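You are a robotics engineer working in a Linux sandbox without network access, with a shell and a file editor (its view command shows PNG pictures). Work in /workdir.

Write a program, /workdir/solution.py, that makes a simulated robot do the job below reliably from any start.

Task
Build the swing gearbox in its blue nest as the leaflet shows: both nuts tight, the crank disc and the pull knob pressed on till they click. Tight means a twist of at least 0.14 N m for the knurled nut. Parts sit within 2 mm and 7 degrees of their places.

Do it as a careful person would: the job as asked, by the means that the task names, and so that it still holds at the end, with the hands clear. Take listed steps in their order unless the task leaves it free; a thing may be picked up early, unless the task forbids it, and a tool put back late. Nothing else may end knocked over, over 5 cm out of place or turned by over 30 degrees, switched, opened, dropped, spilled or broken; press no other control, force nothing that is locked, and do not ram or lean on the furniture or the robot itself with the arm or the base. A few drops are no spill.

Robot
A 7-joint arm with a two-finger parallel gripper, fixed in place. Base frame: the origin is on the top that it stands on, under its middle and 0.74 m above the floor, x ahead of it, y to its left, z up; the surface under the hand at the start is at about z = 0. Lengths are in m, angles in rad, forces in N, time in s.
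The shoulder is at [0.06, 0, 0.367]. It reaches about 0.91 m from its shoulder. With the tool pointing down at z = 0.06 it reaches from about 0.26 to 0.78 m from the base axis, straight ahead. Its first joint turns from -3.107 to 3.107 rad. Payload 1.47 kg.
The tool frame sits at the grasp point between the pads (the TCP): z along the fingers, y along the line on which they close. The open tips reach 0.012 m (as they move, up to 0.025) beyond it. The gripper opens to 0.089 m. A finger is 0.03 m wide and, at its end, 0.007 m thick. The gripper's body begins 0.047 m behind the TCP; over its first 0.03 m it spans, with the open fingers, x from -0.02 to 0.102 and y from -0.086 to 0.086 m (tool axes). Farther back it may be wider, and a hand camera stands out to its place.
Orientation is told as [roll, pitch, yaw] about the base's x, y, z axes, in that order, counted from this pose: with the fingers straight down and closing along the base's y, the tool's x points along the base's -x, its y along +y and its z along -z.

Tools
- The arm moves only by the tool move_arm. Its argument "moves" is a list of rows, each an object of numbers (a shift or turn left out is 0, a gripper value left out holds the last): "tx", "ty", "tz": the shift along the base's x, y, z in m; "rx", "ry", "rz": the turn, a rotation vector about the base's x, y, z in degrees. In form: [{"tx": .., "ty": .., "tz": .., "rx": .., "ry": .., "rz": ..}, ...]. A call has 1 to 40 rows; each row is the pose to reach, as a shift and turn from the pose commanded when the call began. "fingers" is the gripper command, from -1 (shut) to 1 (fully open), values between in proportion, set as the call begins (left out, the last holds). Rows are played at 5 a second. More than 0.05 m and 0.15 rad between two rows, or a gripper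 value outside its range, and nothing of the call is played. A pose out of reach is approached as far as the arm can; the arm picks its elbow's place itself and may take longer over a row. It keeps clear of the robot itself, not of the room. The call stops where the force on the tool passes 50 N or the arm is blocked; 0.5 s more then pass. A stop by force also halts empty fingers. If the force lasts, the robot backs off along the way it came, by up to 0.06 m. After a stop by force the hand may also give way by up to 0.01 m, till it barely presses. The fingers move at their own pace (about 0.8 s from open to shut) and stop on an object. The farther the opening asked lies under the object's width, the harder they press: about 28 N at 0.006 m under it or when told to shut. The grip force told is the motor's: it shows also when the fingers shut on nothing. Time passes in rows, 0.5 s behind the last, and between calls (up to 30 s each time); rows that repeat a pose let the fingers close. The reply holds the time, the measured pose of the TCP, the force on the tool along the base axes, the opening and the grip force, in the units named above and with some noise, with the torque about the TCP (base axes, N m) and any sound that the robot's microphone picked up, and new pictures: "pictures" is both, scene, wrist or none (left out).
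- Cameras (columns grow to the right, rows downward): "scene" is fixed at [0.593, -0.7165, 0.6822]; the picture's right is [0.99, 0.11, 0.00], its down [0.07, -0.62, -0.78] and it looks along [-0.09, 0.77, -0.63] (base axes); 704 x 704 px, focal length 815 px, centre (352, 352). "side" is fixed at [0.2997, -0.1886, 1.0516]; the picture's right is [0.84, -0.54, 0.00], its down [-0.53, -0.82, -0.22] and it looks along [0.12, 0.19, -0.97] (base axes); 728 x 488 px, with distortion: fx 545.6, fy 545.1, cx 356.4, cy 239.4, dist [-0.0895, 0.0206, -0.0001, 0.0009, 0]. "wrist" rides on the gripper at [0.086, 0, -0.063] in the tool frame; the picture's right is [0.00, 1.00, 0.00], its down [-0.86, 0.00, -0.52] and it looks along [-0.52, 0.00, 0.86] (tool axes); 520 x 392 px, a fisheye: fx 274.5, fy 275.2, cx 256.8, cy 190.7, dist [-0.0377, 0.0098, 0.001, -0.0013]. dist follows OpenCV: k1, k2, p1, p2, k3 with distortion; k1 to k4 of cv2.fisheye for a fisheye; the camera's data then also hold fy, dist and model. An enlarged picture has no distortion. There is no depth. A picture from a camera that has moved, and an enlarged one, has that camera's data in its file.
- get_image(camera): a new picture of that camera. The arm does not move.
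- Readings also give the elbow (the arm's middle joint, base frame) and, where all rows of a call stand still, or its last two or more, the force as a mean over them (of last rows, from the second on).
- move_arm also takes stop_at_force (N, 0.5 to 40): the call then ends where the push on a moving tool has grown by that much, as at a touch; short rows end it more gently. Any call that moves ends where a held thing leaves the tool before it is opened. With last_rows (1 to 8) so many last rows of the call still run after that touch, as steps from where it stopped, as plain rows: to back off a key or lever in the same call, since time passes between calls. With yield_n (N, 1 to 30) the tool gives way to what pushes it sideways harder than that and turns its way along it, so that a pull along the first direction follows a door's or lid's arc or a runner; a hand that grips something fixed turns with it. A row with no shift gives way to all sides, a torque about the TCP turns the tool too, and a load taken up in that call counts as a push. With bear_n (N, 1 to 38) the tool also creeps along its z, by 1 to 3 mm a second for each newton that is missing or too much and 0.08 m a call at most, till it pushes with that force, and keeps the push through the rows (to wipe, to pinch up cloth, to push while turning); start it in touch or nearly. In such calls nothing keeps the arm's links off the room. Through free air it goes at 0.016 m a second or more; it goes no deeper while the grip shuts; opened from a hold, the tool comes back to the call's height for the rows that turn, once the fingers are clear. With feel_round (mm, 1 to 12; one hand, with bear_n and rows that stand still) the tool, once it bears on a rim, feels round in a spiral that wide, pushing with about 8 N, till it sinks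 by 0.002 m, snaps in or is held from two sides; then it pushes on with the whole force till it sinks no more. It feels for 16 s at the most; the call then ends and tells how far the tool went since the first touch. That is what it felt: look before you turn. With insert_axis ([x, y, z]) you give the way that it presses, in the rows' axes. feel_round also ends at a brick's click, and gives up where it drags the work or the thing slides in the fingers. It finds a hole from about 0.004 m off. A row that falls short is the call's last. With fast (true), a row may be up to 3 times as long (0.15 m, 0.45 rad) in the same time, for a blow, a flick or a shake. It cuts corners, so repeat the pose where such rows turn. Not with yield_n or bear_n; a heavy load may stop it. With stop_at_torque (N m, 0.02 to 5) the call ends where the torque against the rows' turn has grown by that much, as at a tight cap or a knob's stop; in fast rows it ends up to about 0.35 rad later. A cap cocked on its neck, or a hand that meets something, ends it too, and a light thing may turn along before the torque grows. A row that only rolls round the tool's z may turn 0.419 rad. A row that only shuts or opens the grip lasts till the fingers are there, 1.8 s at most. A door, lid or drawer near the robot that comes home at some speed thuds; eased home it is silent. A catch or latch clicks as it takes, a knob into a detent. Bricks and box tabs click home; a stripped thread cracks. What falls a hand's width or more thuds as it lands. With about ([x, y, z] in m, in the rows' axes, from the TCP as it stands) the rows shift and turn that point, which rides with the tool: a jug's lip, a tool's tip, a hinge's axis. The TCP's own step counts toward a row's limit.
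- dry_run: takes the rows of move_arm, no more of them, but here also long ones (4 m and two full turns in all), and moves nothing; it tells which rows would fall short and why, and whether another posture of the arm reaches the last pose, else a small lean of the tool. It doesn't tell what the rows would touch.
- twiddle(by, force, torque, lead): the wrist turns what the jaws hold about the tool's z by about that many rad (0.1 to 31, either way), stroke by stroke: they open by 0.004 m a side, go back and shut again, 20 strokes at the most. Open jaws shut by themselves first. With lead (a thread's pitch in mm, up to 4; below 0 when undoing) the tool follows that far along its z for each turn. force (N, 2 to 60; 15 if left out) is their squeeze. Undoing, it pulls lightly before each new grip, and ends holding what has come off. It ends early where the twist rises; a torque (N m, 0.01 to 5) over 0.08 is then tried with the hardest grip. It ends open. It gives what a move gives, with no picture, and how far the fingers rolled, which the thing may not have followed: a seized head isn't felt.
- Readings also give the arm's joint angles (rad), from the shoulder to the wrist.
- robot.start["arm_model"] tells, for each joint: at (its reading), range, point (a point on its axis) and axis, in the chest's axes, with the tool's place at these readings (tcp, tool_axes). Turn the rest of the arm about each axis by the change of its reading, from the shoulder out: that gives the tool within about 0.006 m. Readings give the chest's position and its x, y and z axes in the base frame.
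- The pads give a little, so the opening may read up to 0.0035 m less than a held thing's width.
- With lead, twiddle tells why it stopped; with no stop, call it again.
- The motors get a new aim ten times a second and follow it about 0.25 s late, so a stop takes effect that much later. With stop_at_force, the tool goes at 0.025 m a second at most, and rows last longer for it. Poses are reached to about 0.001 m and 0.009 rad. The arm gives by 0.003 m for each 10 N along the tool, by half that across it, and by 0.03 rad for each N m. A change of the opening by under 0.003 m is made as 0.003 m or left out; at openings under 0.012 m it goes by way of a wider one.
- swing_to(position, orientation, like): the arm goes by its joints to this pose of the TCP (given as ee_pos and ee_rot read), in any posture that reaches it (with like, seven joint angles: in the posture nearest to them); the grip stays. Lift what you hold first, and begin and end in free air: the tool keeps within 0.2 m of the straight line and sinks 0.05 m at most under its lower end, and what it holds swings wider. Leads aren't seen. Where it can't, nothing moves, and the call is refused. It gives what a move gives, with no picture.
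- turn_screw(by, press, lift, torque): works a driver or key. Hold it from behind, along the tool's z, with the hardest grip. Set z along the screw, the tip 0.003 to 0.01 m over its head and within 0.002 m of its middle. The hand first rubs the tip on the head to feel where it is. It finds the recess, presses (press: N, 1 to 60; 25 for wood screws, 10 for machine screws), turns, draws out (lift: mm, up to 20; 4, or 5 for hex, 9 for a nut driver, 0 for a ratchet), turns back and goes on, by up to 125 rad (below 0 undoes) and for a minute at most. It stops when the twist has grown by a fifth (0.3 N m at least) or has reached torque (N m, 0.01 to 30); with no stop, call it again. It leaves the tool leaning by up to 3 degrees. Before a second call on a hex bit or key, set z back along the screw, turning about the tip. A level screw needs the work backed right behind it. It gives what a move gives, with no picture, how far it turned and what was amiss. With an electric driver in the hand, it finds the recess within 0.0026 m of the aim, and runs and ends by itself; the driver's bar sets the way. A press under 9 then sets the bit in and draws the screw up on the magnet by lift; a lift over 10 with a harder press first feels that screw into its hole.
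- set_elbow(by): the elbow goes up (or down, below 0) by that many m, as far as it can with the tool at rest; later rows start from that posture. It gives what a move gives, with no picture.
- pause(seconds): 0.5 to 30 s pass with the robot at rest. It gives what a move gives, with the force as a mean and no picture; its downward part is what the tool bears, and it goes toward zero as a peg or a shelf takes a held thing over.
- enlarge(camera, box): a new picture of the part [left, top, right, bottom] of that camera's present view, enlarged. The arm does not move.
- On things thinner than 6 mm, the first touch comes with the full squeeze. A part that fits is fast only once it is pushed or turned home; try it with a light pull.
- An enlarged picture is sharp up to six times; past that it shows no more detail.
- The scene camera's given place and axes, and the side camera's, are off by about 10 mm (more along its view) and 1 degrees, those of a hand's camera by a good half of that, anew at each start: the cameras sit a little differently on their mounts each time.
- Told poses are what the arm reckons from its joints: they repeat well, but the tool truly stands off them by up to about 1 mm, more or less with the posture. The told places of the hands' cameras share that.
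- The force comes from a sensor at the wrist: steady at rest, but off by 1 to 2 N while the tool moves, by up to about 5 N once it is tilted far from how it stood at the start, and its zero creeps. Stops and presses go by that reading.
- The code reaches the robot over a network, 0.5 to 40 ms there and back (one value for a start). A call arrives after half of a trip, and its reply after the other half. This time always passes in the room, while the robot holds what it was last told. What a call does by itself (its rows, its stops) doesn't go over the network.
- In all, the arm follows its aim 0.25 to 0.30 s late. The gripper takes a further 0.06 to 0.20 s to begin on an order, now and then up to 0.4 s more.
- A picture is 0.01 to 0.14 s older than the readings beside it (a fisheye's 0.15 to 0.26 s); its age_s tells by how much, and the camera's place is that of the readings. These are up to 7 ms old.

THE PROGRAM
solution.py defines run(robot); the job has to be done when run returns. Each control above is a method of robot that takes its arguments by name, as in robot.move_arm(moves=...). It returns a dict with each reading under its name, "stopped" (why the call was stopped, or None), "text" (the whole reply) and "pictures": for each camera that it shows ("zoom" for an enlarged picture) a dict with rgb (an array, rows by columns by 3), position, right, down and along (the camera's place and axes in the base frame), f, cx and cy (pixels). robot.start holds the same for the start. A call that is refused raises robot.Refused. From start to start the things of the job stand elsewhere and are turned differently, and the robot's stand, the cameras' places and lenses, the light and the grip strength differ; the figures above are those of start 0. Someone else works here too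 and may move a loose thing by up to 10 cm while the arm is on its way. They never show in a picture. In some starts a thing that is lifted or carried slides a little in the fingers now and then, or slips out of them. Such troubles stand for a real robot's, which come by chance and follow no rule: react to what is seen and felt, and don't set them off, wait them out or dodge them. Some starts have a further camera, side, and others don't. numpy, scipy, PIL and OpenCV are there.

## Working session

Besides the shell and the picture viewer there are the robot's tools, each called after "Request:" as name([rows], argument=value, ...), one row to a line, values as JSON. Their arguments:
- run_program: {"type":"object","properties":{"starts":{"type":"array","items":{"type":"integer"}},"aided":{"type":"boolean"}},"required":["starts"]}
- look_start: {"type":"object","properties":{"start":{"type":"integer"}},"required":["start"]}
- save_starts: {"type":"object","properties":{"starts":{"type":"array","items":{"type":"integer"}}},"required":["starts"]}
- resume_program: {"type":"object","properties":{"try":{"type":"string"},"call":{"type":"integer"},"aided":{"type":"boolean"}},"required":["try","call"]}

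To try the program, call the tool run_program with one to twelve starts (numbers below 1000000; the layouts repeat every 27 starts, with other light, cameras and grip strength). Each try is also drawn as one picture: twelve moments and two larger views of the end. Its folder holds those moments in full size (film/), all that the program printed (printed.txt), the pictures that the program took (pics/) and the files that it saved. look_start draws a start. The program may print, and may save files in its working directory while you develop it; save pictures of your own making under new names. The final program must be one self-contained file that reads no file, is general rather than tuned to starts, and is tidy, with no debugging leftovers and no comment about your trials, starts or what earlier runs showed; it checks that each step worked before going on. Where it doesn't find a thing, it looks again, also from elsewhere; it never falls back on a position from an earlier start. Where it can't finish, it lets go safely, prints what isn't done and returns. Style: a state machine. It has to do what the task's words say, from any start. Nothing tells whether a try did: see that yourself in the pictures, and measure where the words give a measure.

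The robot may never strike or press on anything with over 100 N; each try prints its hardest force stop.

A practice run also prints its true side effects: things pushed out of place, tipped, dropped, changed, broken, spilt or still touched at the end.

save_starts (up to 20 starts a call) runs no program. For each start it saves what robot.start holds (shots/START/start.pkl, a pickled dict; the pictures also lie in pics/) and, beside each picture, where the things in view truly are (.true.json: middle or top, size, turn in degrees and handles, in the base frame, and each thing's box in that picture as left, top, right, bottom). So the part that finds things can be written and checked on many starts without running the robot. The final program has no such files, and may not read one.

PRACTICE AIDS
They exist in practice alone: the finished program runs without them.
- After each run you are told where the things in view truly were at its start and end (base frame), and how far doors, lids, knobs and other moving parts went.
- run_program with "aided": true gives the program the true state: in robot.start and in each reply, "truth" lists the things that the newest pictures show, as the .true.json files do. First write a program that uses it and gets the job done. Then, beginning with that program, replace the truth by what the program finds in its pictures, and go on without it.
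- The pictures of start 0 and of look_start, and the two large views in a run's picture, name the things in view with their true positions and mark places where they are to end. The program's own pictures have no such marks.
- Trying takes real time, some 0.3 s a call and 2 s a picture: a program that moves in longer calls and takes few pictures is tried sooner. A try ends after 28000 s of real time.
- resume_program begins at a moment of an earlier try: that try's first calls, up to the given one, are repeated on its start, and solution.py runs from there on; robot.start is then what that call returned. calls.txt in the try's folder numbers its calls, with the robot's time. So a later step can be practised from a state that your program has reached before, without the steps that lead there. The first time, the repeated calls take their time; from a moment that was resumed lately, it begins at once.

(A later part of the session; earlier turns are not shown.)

```bash
cd /workdir && cat src/g_plan.py && cat dev/feas.py
```

```text
# ---------------------------------------------------------------- choosing poses

@dataclass
class Way:
    """A pose for the hand, the pose in free air that it is reached from, and the arm's posture there."""
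    cost: float
    index: int
    goal: np.ndarray
    before: np.ndarray
    q: np.ndarray


class Planner:
    """Chooses how to take a part and how to put it down, by clearance, reach and uprightness."""

    SLACK = 9 * MM                              # by how much the fingers are wider than a part they pass
    LEAN = 47 * DEG                             # the most that the hand leans
    REGRIP = 9.0                                # the demerit of putting a part down to take it anew
    STROKE = 2.3                                # how far the wrist rolls in one stroke on a nut

    def __init__(self, arm, bench):
        self.arm, self.bench = arm, bench

    def ways(self, goals, openings, bodies, lean=LEAN, load=None, upward=False):
        """The ways to these poses from free air, along the fingers or straight down, best first."""
        arm, goals = self.arm, np.asarray(goals)
        leans = np.arccos(np.clip(-goals[:, 2, 2], -1, 1))
        index = np.flatnonzero(leans < lean)
        for opening in openings:
            index = index[room(goals[index], opening, [], 0.0) > 0.7 * MM]
        if not len(index):
            return []
        backs = np.tile(Z, (len(index), 1)) if upward else -goals[index, :3, 2]
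        befores = arm.cleared(goals[index], backs, max(openings), load)
        gap = np.min([room(goals[index], opening, bodies) for opening in openings]
                     + [room(goals[index] + share * (befores - goals[index]), max(openings), bodies)
                        for share in (0.2, 0.45)], 0)
        beside = np.min([room(T, max(openings), arm.furniture + ROBOT) for T in (goals[index], befores)], 0)
        costs = 4 * np.maximum(1 - gap / (5 * MM), 0) ** 2 + 4 * np.maximum(1 - beside / 0.025, 0) ** 2
        free = (gap > 0.3 * MM) & (beside > 8 * MM)
        if not free.any():
            return []
        index, befores, costs = index[free], befores[free], costs[free] + 0.05 * leans[index[free]] / DEG
        which, q, strain = arm.chain.postures(goals[index])
        if not len(which):
            return []
        above, more = arm.chain.solve(befores[which], q)
        costs = costs[which] + np.maximum(strain, more)
        costs[np.minimum(arm.arm_room(q), arm.arm_room(above)) < 0.01] = np.inf
        return [Way(costs[i], index[which[i]], goals[index[which[i]]], befores[which[i]], above[i])
                for i in np.argsort(costs) if np.isfinite(costs[i])]

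    def seatings(self, step, tool, width):
        """The ways to seat a part that the tool holds so, by its symmetric turns; at a pinch, a little aslant."""
        bench, kind, screwed = self.bench, step.kind, step.fastening == 'screw'
        if screwed and np.linalg.norm(tool[:2, 3] - tool[:2, 2] * (tool[2, 3] - 8 * MM) / tool[2, 2]) > 2 * MM:
            return []
        seat = shifted(bench.plate @ step.seat, step.landing * MM * Z)
        for slant in (0, 1.5, -1.5):
            goals = turned(seat, np.cross(outward(seat[:3, 3]), Z) * slant * DEG) @ kind.symmetry @ tool
            ways = self.ways(goals, (width, width + 7 * MM), [bench.nest, *bench.assembly()], step.lean * DEG,
                             Body(kind.shape, inverse(tool)), upward=True)
            ways = [way for way in ways if not screwed or self.can_roll(way, width + 8 * MM)]
            for way in ways:
                way.cost += 2 * abs(slant) + 0.8 * screwed * angle_between(way.goal[:3, 2], -Z) / DEG
            if ways:
                return ways
        return []

    def can_roll(self, way, opening):
        """Whether the hand has room there for a stroke on a nut."""
        rolls = np.array([flat(0, 0, 0, a) for a in np.linspace(0, self.STROKE, 10)])
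        return (way.q[6] < self.arm.chain.high[6] - self.STROKE - 0.2
                and room(way.goal @ rolls, opening, self.arm.furniture + ROBOT).min() > 8 * MM)

    def pickings(self, step, part, tried):
        """Grips and ways to take a part, best first.

        Those from which it can be seated directly are preferred, and those unlike the grips tried in vain.
        """
        kind, found = step.kind, []

        def least(grip):
            steep = (grip.pitch > 25 * DEG) * (self.REGRIP + 0.1 * np.clip(grip.pitch - self.LEAN, 0, 30 * DEG) / DEG)
            return grip.cost + steep + sum(2 + 2 * (other.pitch == grip.pitch) + (other is grip)
                                           for other in tried if other.width == grip.width)

        for grip in sorted(kind.grips, key=least):
            if found and least(grip) > 0.8 * min(way.cost for _, way in found):
                break
            ways = self.ways(part.pose @ kind.symmetry @ grip.tool, (grip.width, grip.width + self.SLACK),
                             [*self.bench.fixtures(), self.bench])
            seatings = self.seatings(step, grip.tool, grip.width) if ways else []
            for way in ways:
                onward = [seating.cost + kind.misturn(seating.index, way.index) + 0.3 * effort(way.q, seating.q)
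                          for seating in seatings]
                way.cost += least(grip) + min(onward + [self.REGRIP * (grip.pitch <= 25 * DEG)])
                found.append((grip, way))
        return sorted(found, key=lambda item: item[1].cost + 0.3 * effort(self.arm.q, item[1].q))

    def pressings(self, cap, height, opening, spins):
        """The ways to set the fingertips on the top of a cap; if the hand must lean, it leans across their edge."""
        top = apply(cap.pose, height * Z)
        goals = [turned(flat(*top, yaw_of(cap.pose)) @ spin, np.cross(outward(top), Z) * lean * DEG)
                 @ DOWN @ pose(-fingertip(opening) * Z) for lean in (0, 4, 8, 12) for spin in spins]
        ways = self.ways(goals, (opening,), self.bench.assembly(), upward=True)
        for way in ways:
            way.cost += 20 * abs(way.goal[2, 0])
        return ways

    def set_downs(self, kind, load, width):
        """The ways to put the held part down on a free spot, as nearly upright as the hand can lean."""
        bench, tool = self.bench, self.arm.tool
        upright = min((pose(turn=Y * lean * DEG) @ DOWN for lean in sorted(range(-45, 46), key=abs)),
                      key=lambda T: round(kind.tilt(T @ load.pose) / (1.5 * DEG)))
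        height = max(-apply(upright, load.points)[:, 2].min(), MM - room([upright], width, [], 0.0)[0])
        upright = shifted(upright, np.r_[-apply(upright, load.middle)[:2], height])
        spots = bench.grid[::10, ::10].reshape(-1, 3)
        gaps = np.min([body.distance(spots + 3 * MM * Z) for body in [bench, *bench.fixtures()]], 0)
        gaps = np.min([gaps, *[body.distance(spots + 0.07 * Z) - 0.06 for body in bench.furniture + ROBOT]], 0)
        costs = (np.linalg.norm(spots - tool[:3, 3], axis=1) + 5 * np.maximum(kind.shape.radius + 0.05 - gaps, 0)
                 + 3 * np.maximum(np.abs(np.linalg.norm((spots - SHOULDER)[:, :2], axis=1) - 0.45) - 0.12, 0))
        goals = [pose(spot * [1, 1, 0]) @ spin @ upright for spot in spots[np.argsort(costs)[:8:2]] for spin in SPINS[::2]]
        return self.ways(goals, (width, width + self.SLACK), [*bench.fixtures(), bench], load=load, upward=True)
from dev.cache import *
from dev.t_first import Fake
def things(s):
    T={}
    for c in ['scene','side','wrist']:
        try: j=json.load(open(f'/workdir/shots/{s}/pics/000_{c}.true.json'))
        except: continue
        for t in j['things']:
            n=t['name']
            if n=='knurled nut' and n in T and np.linalg.norm(np.array(T[n]['centre'])-t['centre'])>0.01: n='knurled nut2'
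            T.setdefault(n,t)
    return T
def job_for(s,shift=(0,0,0)):
    T=things(s); st=pickle.load(open(f'/workdir/shots/{s}/start.pkl','rb')); j=Job.__new__(Job); j.arm=Arm(Fake(st))
    if 'gearbox plate' not in T: return None,T
    p=T['gearbox plate']; nest=shifted(flat(*p['centre'][:2],0,p['yaw']*DEG),shift)
    l=T.get('gearbox leaflet'); leaf=shifted(flat(*l['centre'][:2],0,l['yaw']*DEG),shift)@flat(0,-0.096) if l else nest@flat(0,0.18)
    j.arm.furniture=[Body(LEAFLET.shape,leaf@LEAFLET.pose),Body(LEAFLET_BACK,leaf),Body(WALLS,nest)]; j.arm.work,j.arm.floor=[Body(WORKSPACE,shifted(nest,0.05*Z))],Arm.CLUTTER
    j.bench=Bench(nest,nest,j.arm.furniture); j.bench.gaps+=1; j.bench.taken[:]=False; j.planner=Planner(j.arm,j.bench)
    return j,T
ALL=sorted(int(p.split('/')[-2]) for p in glob.glob('/workdir/shots/*/start.pkl'))
if __name__=='__main__':
  for s in sorted([s for s in ALL if s<27 or s in (27,2710)],key=lambda s:s%27):
    j,T=job_for(s)
    if j is None: print(s,'no plate'); continue
    b=j.bench; d=[ROBOT[0].distance(apply(b.plate,st.seat[:3,3]*[1,1,0]+0.08*Z))/MM for st in STEPS]
    pass
    o=[]
    for st in STEPS:
        best=(99,None,None)
        for g in sorted(st.kind.grips,key=lambda g:g.cost):
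            if g.cost>best[0] or (g.pitch>25*DEG and st.kind is not WORM_KIND): continue
            W=j.planner.seatings(st,g.tool,g.width)
            if W:
                w=min(W,key=lambda w:w.cost)
                if w.cost+g.cost<best[0]: best=(w.cost+g.cost,g,w)
        c,g,w=best; o.append('NONE' if g is None else '%.1f/l%d/b%d'%(c,angle_between(w.goal[:3,2],-Z)/DEG,room([w.goal],g.width+0.008,ROBOT)[0]/MM))
        b.built.append(Body(st.kind.shape,st.seat))
    print(s,s%27,b.plate[:2,3],round(yaw_of(b.plate)/DEG),'min d',int(min(d)),np.argmin(d),*o,flush=True)
```

```bash
cd /workdir && cat src/h_job.py
```

```text
# ---------------------------------------------------------------- the job

class Job:
    """The state machine. Each state is a method that gives the next state, or raises Trouble."""

    PATIENCE = 10                               # so many troubles are borne in one step

    def __init__(self, robot):
        self.robot = robot
        self.arm = Arm(robot)
        self.eyes = Eyes(robot, self.arm)
        self.bench = self.planner = None
        self.steps = list(STEPS)                # what is still to be done
        self.troubles = 0
        self.overview = []                      # the first wide views of the bench
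        self.leads, self.dismissed = [], []     # places to look at for the part, and those that were in vain
        self.emptied = []                       # places that parts have been taken from
        self.tried = []                         # grips that have failed in this step
        self.lookouts = []                      # points to take wide views of when the leads run out
        self.place, self.views = None, []       # where the part was last seen, and the views of it
        self.part = self.grip = self.way = self.goal = self.centred = None
        self.height = 0.0                       # how high the part was last seen to stand above its seat
        self.placed = False                     # whether the part has been left at its seat
        self.fastened = False                   # whether the twist on a nut has risen

    @property
    def step(self):
        return self.steps[0]

    @property
    def kind(self):
        return self.step.kind

    def run(self):
        state = self.start
        while state and self.troubles < self.PATIENCE + 3:
            debug('STATE', state.__name__)
            try:
                state = state()
            except (Trouble, self.robot.Refused) as trouble:
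                print(f'{state.__name__}: {trouble}')
                debug('TROUBLE', trouble)
                self.troubles += 1
                state = self.recover if self.troubles < self.PATIENCE else self.give_up
        if self.steps:
            print('Not done:', ', '.join(step.kind.name for step in self.steps))
        else:
            print('The gearbox is built.')

    # -- getting to know the bench

    def start(self):
        arm = self.arm
        arm.line(shifted(arm.aimed, Z * max(0.0, arm.floor + 0.03 - arm.tool[2, 3])), opening=FULL_OPENING)
        self.place = find_nest(self.eyes.first.values())
        return self.search_nest if self.place is None else self.survey

    def search_nest(self):
        """Looks for the nest from high over the middle of the mat, each time from another side."""
        scene = self.eyes.first['scene']
        mat = scene.ground(np.argwhere(scene.mask('mat'))[::50, ::-1])
        self.eyes.go_and_see(np.median(mat, 0), 0.42, (10, 20), apply(SPINS[self.troubles * 10 % 36], X))
        self.place = find_nest([self.eyes.picture(camera) for camera in self.eyes.first])
        if self.place is None:
            raise Trouble('the nest was not seen')
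        return self.survey

    def survey(self):
        """Measures the nest and its plate, the leaflet behind them, and how the hand's camera sits."""
        arm, eyes, nest = self.arm, self.eyes, self.place
        wide, close = [], []
        for side in sorted((nest[:3, 1], -nest[:3, 1]), key=lambda side: side @ arm.tool[:3, 0]):
            eyes.go_and_see(nest[:3, 3], 0.39, (10, 20), side)
            wide.append(eyes.picture())
            nest = find_nest(wide[-1:])
            if nest is None:
                raise Trouble('the nest was not where it had seemed to be')
            close.append(eyes.close_up(nest[:3, 3], 0.115))
        eyes.trim_by_fingers([eyes.lens, *wide])
        eyes.retrim(eyes.trim, close)
        nest = fit_body(Body(NEST, nest), close, (3 * MM, 3 * MM, MM), (0, 0, 2 * DEG))[0].pose
        self.fence_off(wide, nest)

        eyes.go_and_see(apply(nest, PLATE_TOP * MM * Z), 0.18, (30,))
        close.append(eyes.close_up(apply(nest, PLATE_TOP * MM * Z), 0.1))
        eyes.trim_by_fingers([eyes.lens, *wide, close[-1]])
        eyes.retrim(eyes.trim, close)
        nest = eyes.trim_by_nest(close, [fit_body(Body(NEST, nest), [view], np.array([4, 4, 3]) * MM,
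                                                  np.array([0.6, 0.6, 2]) * DEG)[0].pose for view in close])
        eyes.retrim(eyes.trim, wide)
        plate, support = max((fit_body(Body(PLATE, nest @ spin), close, np.array([0.7, 0.7, 0.2]) * MM,
                                       (0, 0, 0.6 * DEG), [Body(NEST, nest)]) for spin in SPINS[::18]),
                             key=lambda result: result[1])
        if support < 0.42:
            raise Trouble('the plate was not seen in the nest')
        nest = min(nest @ SPINS[::18], key=lambda T: twist_between(T, plate.pose))
        debug('survey', round(support, 2), nest[:3, 3], yaw_of(nest) / DEG, apply(inverse(nest), plate.pose[:3, 3]) / MM, eyes.trim[:3, 3] / MM)
        self.fence_off(wide, nest)
        self.bench = Bench(nest, plate.pose, arm.furniture)
        self.planner, self.overview = Planner(arm, self.bench), wide
        for view in wide:
            self.bench.note(view)
        return self.begin_step

    def fence_off(self, views, nest):
        """Finds the leaflet, on either long side of the nest; from then on the hand may go low."""
        for spin in SPINS[::18]:
            leaflet = find_leaflet(views, nest @ spin)
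            if leaflet is not None:
                self.arm.furniture = [Body(LEAFLET.shape, leaflet @ LEAFLET.pose), Body(LEAFLET_BACK, leaflet),
                                      Body(WALLS, nest @ spin)]
                self.arm.work, self.arm.floor = [Body(WORKSPACE, shifted(nest, 0.05 * Z))], Arm.CLUTTER
                return
        raise Trouble('the leaflet was not seen')

    def keep_above(self, part):
        """From now on, free air over the gearbox begins above this part."""
        space = self.arm.work[0].pose
        self.arm.work = [Body(WORKSPACE, shifted(space, Z * max(0.0, part.points[:, 2].max() - space[2, 3])))]

    # -- finding a part

    def begin_step(self):
        if not self.steps:
            return self.finish
        debug('STEP', self.kind.name)
        self.troubles, self.tried, self.placed, self.fastened = 0, [], False, False
        leads = [lead for lead in self.bench.leads(self.kind, self.overview)
                 if all(gap_between(lead, place) > 0.015 for place in self.emptied)]
        return self.seek(leads[:1], (leads + [self.bench.plate])[0][:3, 3])

    def seek(self, leads, near):
        """Sets out the search: these leads, then wide views of a point, of the nest and of all round it."""
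        nest = self.bench.nest.pose
        ring = [apply(nest, (x, y, 0)) for x, y in [(0.3, 0.05), (0.3, -0.2), (0, -0.25), (-0.3, -0.2), (-0.3, 0.05)]]
        self.leads, self.dismissed = leads, []
        self.lookouts = [(near * [1, 1, 0], None), (nest[:3, 3], nest[:3, 1]), (nest[:3, 3], -nest[:3, 1]),
                         *[(point, None) for point in ring]]
        return self.find

    def look_round(self):
        """Takes the next wide view, for new leads."""
        if not self.lookouts:
            self.troubles += 3
            raise Trouble(f'the {self.kind.name} was not found')
        point, facing = self.lookouts.pop(0)
        if self.eyes.try_to_see(point, 0.33, (10, 20), facing):
            view = self.eyes.picture()
            self.bench.note(view)
            self.leads = [lead for lead in self.bench.leads(self.kind, [view])
                          if all(gap_between(lead, place) > 0.012 for place in self.dismissed)][:2]
        return self.find

    def find(self):
        """Looks closely at the next lead."""
        if not self.leads:
            return self.look_round
        kind, lead = self.kind, self.leads.pop(0)
        self.dismissed.append(lead)
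        centre = apply(lead, kind.face * MM * Z)
        if not self.eyes.try_to_see(centre, 0.19, (5, 12)):
            return self.find
        self.views = [self.eyes.close_up(centre, 0.055 + 0.6 * kind.shape.radius)]
        for self.place in self.bench.leads(kind, self.views, 0.3)[:2]:
            self.part = self.bench.identify(kind, self.place, self.views, self.troubles > 0)
            if self.part is not None:
                self.bench.note(self.views[0], self.part)
                return self.approach
        return self.find

    # -- taking it

    def approach(self):
        """Brings the open hand near the part, and measures the part again from there."""
        arm, kind = self.arm, self.kind
        for self.grip, self.way in self.planner.pickings(self.step, self.part, self.tried)[:6]:
            arm.open_to(self.grip.width + Planner.SLACK)
            if arm.travel(self.way.before, self.way.q):
                break
        else:
            raise Trouble(f'there is no way to take the {kind.name}')
        debug('grip', self.grip.width, round(self.grip.pitch / DEG), round(self.grip.cost, 2), round(self.way.cost, 2), self.way.q)
        self.views.append(self.eyes.close_up(self.part.middle, kind.shape.radius + 0.015))
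        self.part = self.bench.identify(kind, self.place, self.views, self.troubles > 0)
        if self.part is None:
            raise Trouble(f'the {kind.name} is no longer where it was')
        self.goal = min(self.part.pose @ kind.symmetry @ self.grip.tool, key=lambda T: twist_between(T, self.way.goal))
        as_planned = gap_between(self.goal, self.way.goal) < 3.5 * MM and twist_between(self.goal, self.way.goal) < 6 * DEG
        return self.grasp if as_planned or len(self.views) > 3 else self.approach

    def grasp(self):
        """Goes down round the part, pinches it and lifts it."""
        arm, width = self.arm, self.grip.width
        goal = shifted(self.goal, Z * max(0.0, 0.7 * MM - room([self.goal], width, [], 0.0)[0]))
        self.tried.append(self.grip)
        arm.line(shifted(goal, self.way.before[:3, 3] - self.way.goal[:3, 3]))
        arm.feel_to(goal, 1.5 * MM)
        if gap_between(arm.tool, goal) > 2.5 * MM:
            raise Trouble(f'the fingers did not get down round the {self.kind.name}')
        if not arm.pinch(width):
            raise Trouble(f'the fingers did not close on the {self.kind.name}')
        held = inverse(arm.tool) @ self.part.pose
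        arm.load = Body(self.kind.shape, shifted(held, -Y * apply(held, self.grip.middle)[1]))
        self.emptied.append(self.place)
        arm.rise()
        arm.clicked = False
        self.tried.pop()
        return self.carry

    def carry(self):
        """Brings the part over its seat, or goes on to put it down for a better grip."""
        self.check_hold()
        self.way = self.arm.take(self.seatings())
        return self.set_down if self.way is None else self.aim

    def check_hold(self):
        if self.arm.dropped():
            raise Trouble(f'the {self.kind.name} slipped out of the fingers')

    def seatings(self):
        ways = self.planner.seatings(self.step, inverse(self.arm.load.pose), self.grip.width)
        for way in ways:
            way.cost += self.kind.misturn(way.index)
        return [way for way in ways if np.isfinite(way.cost)]

    def measure_load(self):
        """Measures how the part lies in the fingers; gives it where it now is."""
        arm = self.arm
        self.check_hold()
        expected = Body(arm.load.shape, arm.tool @ arm.load.pose)
        view = self.eyes.close_up(expected.middle, expected.shape.radius + 0.01)
        self.check_hold()
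        expected = Body(arm.load.shape, arm.tool @ arm.load.pose)
        trials = [(*fit_body(expected, [view], np.array(shift) * MM, np.array(turn) * DEG, axes=arm.tool[:3, :3]), handicap)
                  for shift, turn, handicap in [((0.6, 0.3, 0.8), (0.15, 0.8, 1), 0), ((2, 0.3, 4), (0.15, 7, 1), 0.1)]]
        held, support, _ = max(trials, key=lambda trial: trial[1] - trial[2])
        debug('held', [(round(t[1], 2), np.round(apply(inverse(arm.tool), t[0].middle) / MM - arm.load.middle / MM, 1), np.round(arm.tool[:3, :3].T @ turn_between(expected.pose, t[0].pose) / DEG, 1)) for t in trials])
        arm.load = Body(held.shape, inverse(arm.tool) @ held.pose)
        return held

    def set_down(self):
        """Puts the part down on a free spot, to take it anew."""
        self.troubles += 1
        self.put_down()
        if self.troubles >= self.PATIENCE:
            return self.give_up
        return self.seek([self.place], self.place[:3, 3])

    def put_down(self):
        arm = self.arm
        self.measure_load()
        way = arm.take(self.planner.set_downs(self.kind, arm.load, self.grip.width))
        if way is None:
            raise Trouble(f'there is no free spot for the {self.kind.name}')
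        self.check_hold()
        arm.feel_to(shifted(way.goal, 6 * MM * Z), 0.0)
        arm.feel_to(shifted(way.goal, -4 * MM * Z), 6 * MM, 2 * MM)
        self.place = flat(*apply(arm.tool, arm.load.middle)[:2])
        self.let_go(-arm.tool[:3, 2])

    def let_go(self, direction=Z):
        self.arm.release()
        self.arm.rise(direction)

    # -- seating it

    def landing(self):
        """Where the part comes to rest before it is fastened."""
        return shifted(self.bench.plate @ self.step.seat, self.step.landing * MM * Z)

    def sight(self, blocker):
        centre = apply(self.bench.plate, 0.025 * Z)
        view = self.eyes.close_up(centre, 0.085)
        return view, *self.bench.sight(view, [blocker])

    def aim(self):
        """Measures the held part and its seat with the one camera, and lines them up."""
        arm = self.arm
        held = self.measure_load()
        ways = [way for way in self.seatings() if twist_between(way.goal, arm.tool) < 22 * DEG
                and abs(way.q[4] - arm.q[4]) < 1]
        if not ways:
            raise Trouble(f'the {self.kind.name} lies askew in the fingers')
        self.way = min(ways, key=lambda way: way.cost + 0.05 * twist_between(way.goal, arm.tool) / DEG)
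        on_plate = inverse(self.bench.plate) @ self.way.goal
        _, plate, nest = self.sight(held)
        self.goal, self.centred = plate @ on_plate, nest @ on_plate
        arm.line(arm.cleared([self.goal], Z, arm.opening, arm.load)[0])
        return self.insert

    def insert(self):
        """Lowers the part till it bears; if that is too early, it feels round for the way in."""
        arm, step, goal = self.arm, self.step, self.goal
        self.check_hold()
        entry = shifted(goal, (step.entry - step.landing + 2.5) * MM * Z)
        if gap_between(arm.aimed, entry) > 6 * MM and arm.feel_to(entry, 0.0):
            raise Trouble(f'the {self.kind.name} met something above its place')
        if step.centring and not arm.feel_to(shifted(goal, 5 * MM * Z), 0.0, 2 * MM, (3.5, 10)):
            goal = self.centred
            arm.line(shifted(goal, 5 * MM * Z), stop_at_force=10)
        arm.feel_to(shifted(goal, -4 * MM * Z), 5 * MM, 2 * MM, (3.5, 10))
        if not self.is_down(goal):
            arm.stay(3, bear_n=8, feel_round=3, insert_axis=[0, 0, -1])
            if not self.is_down(goal):
                raise Trouble(f'the {self.kind.name} did not go into its place')
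        self.keep_above(Body(self.kind.shape, self.landing()))
        if step.fastening == 'screw':
            return self.tighten
        self.placed = True
        self.let_go()
        return self.check

    def is_down(self, goal):
        """Whether the held part is as low as it is with the tool at the goal; it may have slid in the fingers."""
        self.check_hold()
        debug('height', round((self.arm.tool[2, 3] - goal[2, 3]) / MM, 1), np.round((self.arm.tool[:2, 3] - goal[:2, 3]) / MM, 1))
        return (self.arm.tool[2, 3] - goal[2, 3] < self.step.slack * MM
                or self.measure_load().pose[2, 3] - self.landing()[2, 3] < (self.step.slack - 0.5) * MM)

    def tighten(self):
        """Runs the nut down its stud till the twist has risen.

        The arm creeps as it rolls to and fro, so it often starts afresh; near its own body, after each stroke.
        """
        arm, square, rolled = self.arm, self.arm.tool, 0.0
        turn = Planner.STROKE if np.linalg.norm((square[:3, 3] - SHOULDER)[:2]) < 0.22 else 4 * Planner.STROKE
        travel = np.clip((square @ arm.load.pose)[2, 3] - self.landing()[2, 3], -self.step.landing * MM, 0.0)
        travel += self.step.landing * MM
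        arm.load, self.placed = None, True
        while True:
            reply = arm.read(self.robot.twiddle(by=turn, force=15, torque=TORQUE, lead=THREAD_PITCH))
            self.fastened, rolled = 'torque' in str(reply['stopped']), rolled + turn
            arm.open_to(self.grip.width + 8 * MM)
            arm.rise()
            if reply['stopped'] or rolled > 20 * np.pi or not arm.travel(self.way.before, self.way.q):
                return self.check
            arm.feel_to(shifted(square, -Z * min(travel, rolled / (2 * np.pi) * THREAD_PITCH * MM)), 1.5 * MM)

    def regrip(self):
        """Takes hold of a nut that is on its stud but not tight."""
        arm, width = self.arm, self.grip.width
        self.troubles += 2
        arm.open_to(width + 8 * MM)
        self.way = arm.take(self.planner.seatings(self.step, self.grip.tool, width))
        if self.way is None or not self.sits():
            return self.check
        goal = shifted(self.way.goal, self.part.pose[:3, 3] - self.landing()[:3, 3])
        arm.feel_to(goal, 1.5 * MM)
        if gap_between(arm.tool, goal) > 2 * MM or not arm.pinch(width):
            self.let_go()
            return self.check
        arm.load = Body(self.kind.shape, inverse(goal) @ self.part.pose)
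        return self.tighten

    def press(self):
        """Presses the cap on from above, ever harder till it clicks. The fingers straddle a crank pin."""
        arm, kind = self.arm, self.kind
        opening, spins = (11 * MM, SPINS[::18]) if kind.mark else (0.0, SPINS)
        height = self.kind.shape.pieces[self.kind.shape.pieces[:, 4] > 5 * MM, 7].max()
        arm.open_to(opening)
        arm.rise()
        way = arm.take(self.planner.pressings(self.part, height, opening, spins))
        if way is None:
            raise Trouble(f'there is no way to press on the {kind.name}')
        arm.feel_to(shifted(way.goal, -4 * MM * Z), 6 * MM, 2 * MM)
        for force in (12, 24, 38, 38):
            if not arm.clicked:
                arm.stay(10, bear_n=force, insert_axis=[0, 0, -1])
        arm.line(way.before)
        if not arm.clicked:
            self.troubles += 3
        return self.check

    def sits(self):
        """Whether the part is seen in its place."""
        step, kind, bench = self.step, self.kind, self.bench
        try:
            view, plate, _ = self.sight(Body(kind.shape, bench.plate @ step.seat))
        except Trouble:
            return False
        seat = plate @ step.seat
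        self.part, support = fit_body(by_mark(kind, Body(kind.shape, seat), [view]), [view], np.array([0.4, 0.4, 2]) * MM,
                                      np.array([1.5, 1.5, 1.5]) * DEG, bench.assembly(plate))
        off = self.part.pose[:3, 3] - seat[:3, 3]
        tilt = angle_between(self.part.pose[:3, 2], seat[:3, 2])
        debug('check', round(support, 2), np.round(off / MM, 1), round(tilt / DEG, 1), self.fastened)
        self.height = off[2]
        return (support > 0.35 and np.linalg.norm(off[:2]) < 1.6 * MM and tilt < 5 * DEG
                and self.height < (1.2 + step.landing) * MM)

    def check(self):
        """Looks whether the part sits in its place; in doubt, also from other sides."""
        step, kind, bench = self.step, self.kind, self.bench
        centre, (x, y, _) = apply(bench.plate, step.seat[:3, 3]), bench.plate[:3, :3].T
        if not (self.sits() or any(self.eyes.try_to_see(centre, 0.16, (30, 38), side) and self.sits() for side in (y, x, -x))):
            self.placed = False
            raise Trouble(f'the {kind.name} does not sit in its place')
        self.keep_above(self.part)
        if step.fastening == 'press' and not self.arm.clicked:
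            return self.press if self.troubles < self.PATIENCE else self.give_up
        if step.fastening == 'screw' and not (self.fastened and self.height < 1.5 * MM):
            return self.regrip if self.troubles < self.PATIENCE else self.give_up
        bench.built.append(Body(kind.shape, step.seat))
        self.steps.pop(0)
        return self.begin_step

    # -- ending, well or badly

    def recover(self):
        """Gets the hand into free air, and goes on with what it holds or looks for the part again."""
        arm = self.arm
        if self.bench is None:
            return self.search_nest
        if not self.steps:
            return None
        if arm.load is not None and not arm.dropped():
            arm.rise()
            return self.carry if self.troubles % 3 else self.set_down
        near = apply(arm.tool, fingertip(arm.opening) * Z)
        self.placed |= arm.load is not None and np.linalg.norm((arm.tool @ arm.load.pose - self.landing())[:2, 3]) < 0.01
        self.let_go()
        return self.check if self.placed else self.seek([], near)

    def give_up(self):
        """Puts down whatever is held and takes the hand away."""
        if self.arm.load is not None and not self.arm.dropped():
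            self.arm.rise()
            self.put_down()
        return self.finish

    def finish(self):
        self.let_go()
        self.arm.line(shifted(self.arm.aimed, 0.06 * Z))
        self.arm.open_to(FULL_OPENING)


def run(robot):
    Job(robot).run()
```

```bash
cd /workdir && cat src/f_bench.py src/e_eyes.py
```

```text
# ---------------------------------------------------------------- the bench

def hull_of(mask):
    """The convex hull of a mask's larger patches."""
    points = cv2.findNonZero(cv2.erode(np.uint8(mask), np.ones((5, 5))))
    hull = np.zeros(mask.shape, np.uint8)
    return (hull if points is None else cv2.fillConvexPoly(hull, cv2.convexHull(points), 1)) > 0


def grown(mask, pixels):
    """A mask, grown (or shrunk, below 0) by so many pixels."""
    if pixels < 0:
        return ~grown(~mask, -pixels)
    return cv2.distanceTransform(np.uint8(~mask), cv2.DIST_L2, 3) <= pixels


def weighed(image, stencil):
    return cv2.filter2D(image, -1, stencil, borderType=cv2.BORDER_REPLICATE)


class Bench:
    """The nest and the racks, what has been built so far, and a map of the loose things round them."""

    CELL = 2 * MM
    CORNER = np.array([-0.6, -0.5])
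    LIKENESS = np.float32([0, 0, 0.45, 1])      # of the four layers to the part that is sought

    def __init__(self, nest, plate, furniture):
        self.nest, self.racks, self.furniture = Body(NEST, nest), Body(RACKS, nest), furniture
        self.plate = plate
        self.built = [Body(PLATE, pose())]      # in the plate's frame
        xs, ys = np.meshgrid(*[np.arange(low, -low, self.CELL) for low in self.CORNER])
        self.grid = apply(nest, np.dstack([xs, ys, 0 * xs]))
        self.taken = np.ones(xs.shape, bool)    # cells that have not been seen to be free
        self.gaps = np.zeros(xs.shape)

    def assembly(self, plate=None):
        return [Body(body.shape, (self.plate if plate is None else plate) @ body.pose) for body in self.built]

    def fixtures(self):
        return [self.nest, self.racks, *self.assembly()]

    def surface(self, points):
        """The height of what a part would rest on under these points; thin pins do not count."""
        heights = np.arange(0.5, 40) * MM
        columns = (np.asarray(points) * [1, 1, 0])[..., None, None, :] + np.outer(heights, Z)
        columns = columns + np.array([X, -X, Y, -Y])[:, None] * 2.6 * MM
        solid = np.any([body.distance(columns) < 0 for body in self.fixtures()], 0)
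        return np.where(solid, heights + 0.5 * MM, 0).max(-1).min(-1)

    def settled(self, body):
        """The body as it would come to rest from there, tipping over any edge under it."""
        points = body.points[::3]
        arms = points - body.middle
        best = linprog([1, 0, 0], -np.c_[np.ones(len(arms)), arms[:, 1], -arms[:, 0]],
                       points[:, 2] - self.surface(points), bounds=[(None, None), (-0.45, 0.45), (-0.45, 0.45)]).x
        return Body(body.shape, shifted(turned(body.pose, np.r_[best[1:], 0], body.middle), best[0] * Z))

    def sunk(self, body):
        """How deep a body reaches into what is under it; below 0 if it floats."""
        points = body.points[::3]
        return np.max(self.surface(points) - points[:, 2])

    def rested(self, body, view):
        """The body, moved along the line of sight till it just touches what is under it."""
        sight, lack = body.middle - view.eye[:3, 3], self.sunk(body)
        return Body(body.shape, shifted(body.pose, sight / sight[2] * lack)) if abs(lack) < 8 * MM else body

    def layers(self, view, kind):
        """For each pixel: 0 hidden, 1 background, 2 some loose thing, 3 a loose thing of this kind's colour."""
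        alike, gearbox = view.mask(kind.colour), ~view.clear(self.assembly())
        background = view.mask('mat') | (view.mask('blue') & ~view.clear([self.nest]))
        background |= view.mask('cream') & ~view.clear([self.racks])
        free = view.clear(ROBOT + self.furniture[:1]) & hull_of(background)
        if kind.colour in ('grey', 'white'):
            free &= ~gearbox
        else:
            twins = [LABEL] * (kind.colour == 'red') + [body for body in self.built if body.shape is kind.shape]
            free &= view.clear([Body(body.shape, self.plate @ body.pose) for body in twins])
            background = np.where(grown(gearbox, -4), ~alike, background | (gearbox & ~alike))
        return np.uint8(free) * (1 + ~background + (~background & alike))

    def note(self, view, part=None):
        """Brings the map up to date with a view; the part that is about to be taken is left out."""
        layers = self.layers(view, COVER_KIND)
        known = ~view.clear(self.fixtures())
        if part is not None:
            known |= grown(view.outline(part), 3 * MM * view.scale(part.middle))
        layers[known & view.clear()] = 1
        seen = view.sample(layers, self.grid + 3 * MM * Z)
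        loose = cv2.morphologyEx(np.uint8(seen > 1), cv2.MORPH_OPEN, np.ones((3, 3)))
        self.taken = np.where(seen > 0, loose > 0, self.taken)
        self.gaps = (cv2.distanceTransform(np.uint8(~self.taken), cv2.DIST_L2, 5) - 0.5) * self.CELL

    def distance(self, points):
        """The distance from points to the loose things on the map."""
        cells = np.rint((apply(inverse(self.nest.pose), points)[..., :2] - self.CORNER) / self.CELL).astype(int)
        column, row = np.moveaxis(np.clip(cells, 0, np.array(self.gaps.shape[::-1]) - 1), -1, 0)
        return np.maximum(self.gaps[row, column], points[..., 2] - Arm.CLUTTER + 3 * MM)

    def stencils(self, outline):
        """For each turn of an outline on the grid: the turn, its inside and a band round it."""
        half = int(np.linalg.norm(outline) * MM / 2 / self.CELL) + 6
        u, v = np.meshgrid(*[np.arange(-half, half + 1) * self.CELL / MM] * 2)
        for yaw in np.arange(0, np.pi, 10 * DEG if len(outline) > 1 else np.pi):
            a, b = u * np.cos(yaw) + v * np.sin(yaw), v * np.cos(yaw) - u * np.sin(yaw)
            out = np.hypot(a, b) - outline[0] / 2
            if len(outline) > 1:
                out = np.maximum(np.abs(a) - outline[0] / 2, np.abs(b) - outline[1] / 2)
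            yield yaw, *[np.float32(mask / mask.sum()) for mask in (out < -0.5, (out > 2.5) & (out < 9))]

    def leads(self, kind, views, least=0.45):
        """The places where these views show something like a part of this kind, best first."""
        layers = np.array([view.sample(self.layers(view, kind), self.grid + kind.face * MM * Z) for view in views])
        count = (layers > 0).sum(0)
        like = np.float32(self.LIKENESS[layers].sum(0) / np.maximum(count, 1))
        inner, outer = np.where(count, like, np.float32(0.2)), np.where(count, like, np.float32(0.3))
        yaws, scores = zip(*[(yaw, weighed(inner, inside) - weighed(outer, band))
                             for yaw, inside, band in self.stencils(kind.outline)])
        score, turn, found = np.max(scores, 0), np.argmax(scores, 0), []
        while len(found) < 4 and score.max() > least:
            cell = np.unravel_index(score.argmax(), score.shape)
            point = self.grid[cell]
            found.append(flat(*point[:2], self.surface(point), yaw_of(self.nest.pose) + yaws[turn[cell]]))
            score[np.linalg.norm(self.grid - point, axis=2) < 0.8 * kind.outline[0] * MM] = 0
        return found

    def likeness(self, kind, body, view):
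        """How well the body's outline in a view is filled with its colour and set off from what is round it."""
        layers, outline = self.layers(view, kind), view.outline(body)
        pixels = MM * view.scale(body.middle)
        inside, band = grown(outline, -0.5 * pixels), grown(outline, 3.5 * pixels) & ~grown(outline, pixels)
        values = np.where(layers, self.LIKENESS[layers], 0.5)
        return values[inside].mean() - values[band].mean() if inside.any() and band.any() else 0.0

    def identify(self, kind, place, views, disturbed):
        """The part, in the pose that best explains what the views show at a place; or None.

        Unless it has been disturbed, or fits badly, it is taken to be the right way up.
        """
        def tried(body, shift, rise, tilt, handicap):
            yaw = 5 * DEG if kind.mark or angle_between(body.pose[:3, 2], Z) > 20 * DEG else 0
            body, support = fit_body(by_mark(kind, body, views), pictures, np.array([shift, shift, rise]) * MM,
                                     (tilt * DEG, tilt * DEG, yaw), self.fixtures())
            likeness = min(self.likeness(kind, body, view) for view in views)
            handicap += 0.025 * len(views) * np.clip(self.sunk(body) / MM - 1.2, 0, 6)
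            return support + likeness - handicap, support, likeness, body

        def fallen(tilt, spin):
            body = kind.lying(place @ spin, tilt)
            bulk, seen = body.points.mean(0), views[0].project(apply(place, kind.face * MM * Z))
            return Body(body.shape, shifted(body.pose, views[0].ground(seen, bulk[2]) - bulk))

        pictures = [view.silhouette(self.layers(view, kind) == 3) if kind.shiny else view for view in views]
        trials = [tried(kind.lying(place), 2.5, 0.7, 0.2, 0)]
        settled = self.settled(trials[0][-1])
        if kind.tilt(settled.pose) > 2 * DEG or gap_between(settled.pose, trials[0][-1].pose) > 2.5 * MM:
            trials.append(tried(settled, 1.5, 1.5, 3, 0))
        if disturbed or max(trial[0] for trial in trials) < 1.2:
            trials += [tried(fallen(tilt, spin), 3, 1, 2, 0.02 if disturbed else 0.1)
                       for tilt in kind.falls for spin in SPINS[::36 if tilt == 180 else 2]]
        trials += [tried(trial[-1], 2.5, 3, 7, 0.26 / len(views))
                   for trial in sorted(trials, key=lambda trial: -trial[0])[:3]]
        _, support, likeness, body = max(trials, key=lambda trial: trial[0])
        debug('identify', kind.name, [np.round(t[1:3], 2).tolist() for t in trials[:3]], len(trials), round(support, 2), round(likeness, 2), body.middle, round(kind.tilt(body.pose) / DEG))
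        if support + likeness < 0.9 or likeness < 0.45:
            return None
        return by_mark(kind, body if len(views) > 1 else self.rested(body, views[0]), views)

    def sight(self, view, blockers=()):
        """The poses of the plate and the nest as this view has them; notes how the plate now lies in the nest."""
        def moved(x):
            return shifted(turned(pose(), x[3:6], self.nest.middle), x[:3]), self.plate @ flat(x[6], x[7], 0, x[8])

        def scene(x):
            drift, plate = moved(x)
            return [(view, view.eye, Body(b.shape, drift @ b.pose)) for b in (self.nest, *self.assembly(plate))]

        spread = np.r_[[MM] * 3, [0.15 * DEG] * 3, 0.7 * MM, 0.7 * MM, 0.5 * DEG]
        x, support = fit(scene, spread, [*blockers, self.nest, *self.assembly()])
        debug('sight', round(support, 2), np.round(x / np.r_[[MM] * 3, [DEG] * 3, MM, MM, DEG], 2))
        if support < 0.25:
            raise Trouble('the nest was not seen well')
        drift, self.plate = moved(x)
        return drift @ self.plate, drift @ self.nest.pose


# ---------------------------------------------------------------- the cameras

class Eyes:
    """Takes pictures, and brings the hand's camera to where it sees a point."""

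    def __init__(self, robot, arm):
        self.robot, self.arm = robot, arm
        self.first = {name: View(picture) for name, picture in robot.start['pictures'].items()}
        self.lens = self.first['wrist']
        self.mount = inverse(arm.tool) @ self.lens.told     # the hand's camera in the tool's frame, as told
        self.trim = pose()                                  # and how it really sits against that
        self.on_hand(self.lens)
        self.trim_by_fingers([self.lens])

    def on_hand(self, view):
        view.eye = view.told @ self.trim
        view.tool, view.opening = view.told @ inverse(self.mount), self.arm.opening
        view.hand = [Body(hand_shape(view.opening), view.tool)]
        return view

    def picture(self, camera='wrist'):
        if camera != 'wrist':
            return View(self.robot.get_image(camera=camera)['pictures'][camera], self.first[camera].mat)
        self.arm.rest()
        return self.on_hand(View(self.robot.get_image(camera=camera)['pictures'][camera], self.lens.mat))

    def close_up(self, point, radius):
        """An enlarged picture, by the hand's camera, of a ball round a point."""
        self.arm.rest()
        seen = apply(inverse(self.arm.tool @ self.mount @ self.trim), point)
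        half = np.clip(self.lens.focal[0] * np.arctan(radius / np.linalg.norm(seen)), 44, self.lens.size[1] / 2 - 2)
        middle = np.clip(self.lens.pixels(seen), half, self.lens.size - half)
        reply = self.robot.enlarge(camera='wrist', box=np.r_[middle - half, middle + half].tolist())
        return self.on_hand(View(reply['pictures']['zoom'], self.lens.mat))

    def try_to_see(self, point, distance, angles, facing=None):
        """Brings the camera to that distance from a point, which it sees at one of these angles to the tool.

        The camera looks along facing as nearly as it can. Tells whether there was a way.
        """
        tools, eyes, costs = [], [], []
        for yaw, angle, lean in itertools.product(np.arange(0, 360, 20), angles, (-30, -15, 0, 15, 30, 45)):
            tool = pose(turn=np.cross(outward(point), Z) * lean * DEG) @ flat(0, 0, 0, yaw * DEG) @ DOWN
            sight = tool[:3, :3] @ [-np.sin(angle * DEG), 0, np.cos(angle * DEG)]
            eyes.append(point - distance * sight)
            tools.append(shifted(tool, eyes[-1] - apply(tool, self.mount[:3, 3])))
            costs.append(0.03 * abs(lean) + 10 * max(0, 0.75 + sight[2])
                         + (0 if facing is None else 8 * (1 + unit(tool[:3, 0] * [1, 1, 0]) @ facing)))
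        lines = np.linspace(eyes, np.tile(point, (len(eyes), 1)), 40)[:-5]
        for body in self.arm.furniture + ROBOT:
            costs = np.where(body.distance(lines).min(0) < 12 * MM, np.inf, costs)
        return self.arm.reach_best(tools, costs)

    def go_and_see(self, *where):
        if not self.try_to_see(*where):
            raise Trouble('there is no way to a good view')

    def retrim(self, trim, views):
        self.trim = trim
        for view in views:
            view.eye = view.told @ trim

    def trim_by_fingers(self, views):
        """Finds roughly how the camera sits, from where it sees the fingers."""
        sights = [(copy.copy(view), Body(fingers_shape(view.opening), view.tool)) for view in views]
        for view, _ in sights:
            view.hand = []
        x, _ = fit(lambda x: [(view, view.told @ pose(x[:3], x[3:]), fingers) for view, fingers in sights],
                   np.r_[5 * MM, 5 * MM, 10 * MM, [0.5 * DEG] * 3])
        self.retrim(pose(x[:3], x[3:]), views)

    def trim_by_nest(self, views, nests):
        """Refines how the camera sits so that the nest, as each view has it, is in one place; gives that place."""
        tips = apply(inverse(self.mount), fingers_shape(FULL_OPENING).points[::25])
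        corners, level = NEST.points[::40], flat(*nests[-1][:2, 3], 0, yaw_of(nests[-1]))
        spread = np.r_[[3 * MM] * 3, [0.6 * DEG] * 3, 0.01, 0.01, MM, 0.05, [0.5 * MM] * 3 * len(views)]

        def moved(x):
            return self.trim @ pose(x[:3], x[3:6]), level @ flat(*x[6:10])

        def misfit(u):
            trim, nest = moved(u * spread)
            errors = [self.lens.pixels(apply(inverse(trim), tips)) - self.lens.pixels(apply(inverse(self.trim), tips))]
            for view, seen, drift in zip(views, nests, (u * spread)[10:].reshape(-1, 3)):
                eye = shifted(view.told @ trim, drift)
                errors.append(view.pixels(apply(inverse(eye) @ nest, corners)) - view.project(apply(seen, corners)))
            return np.r_[u, np.vstack(errors).ravel()]

        trim, nest = moved(least_squares(misfit, 0 * spread).x * spread)
        self.retrim(trim, views)
        return nest
```

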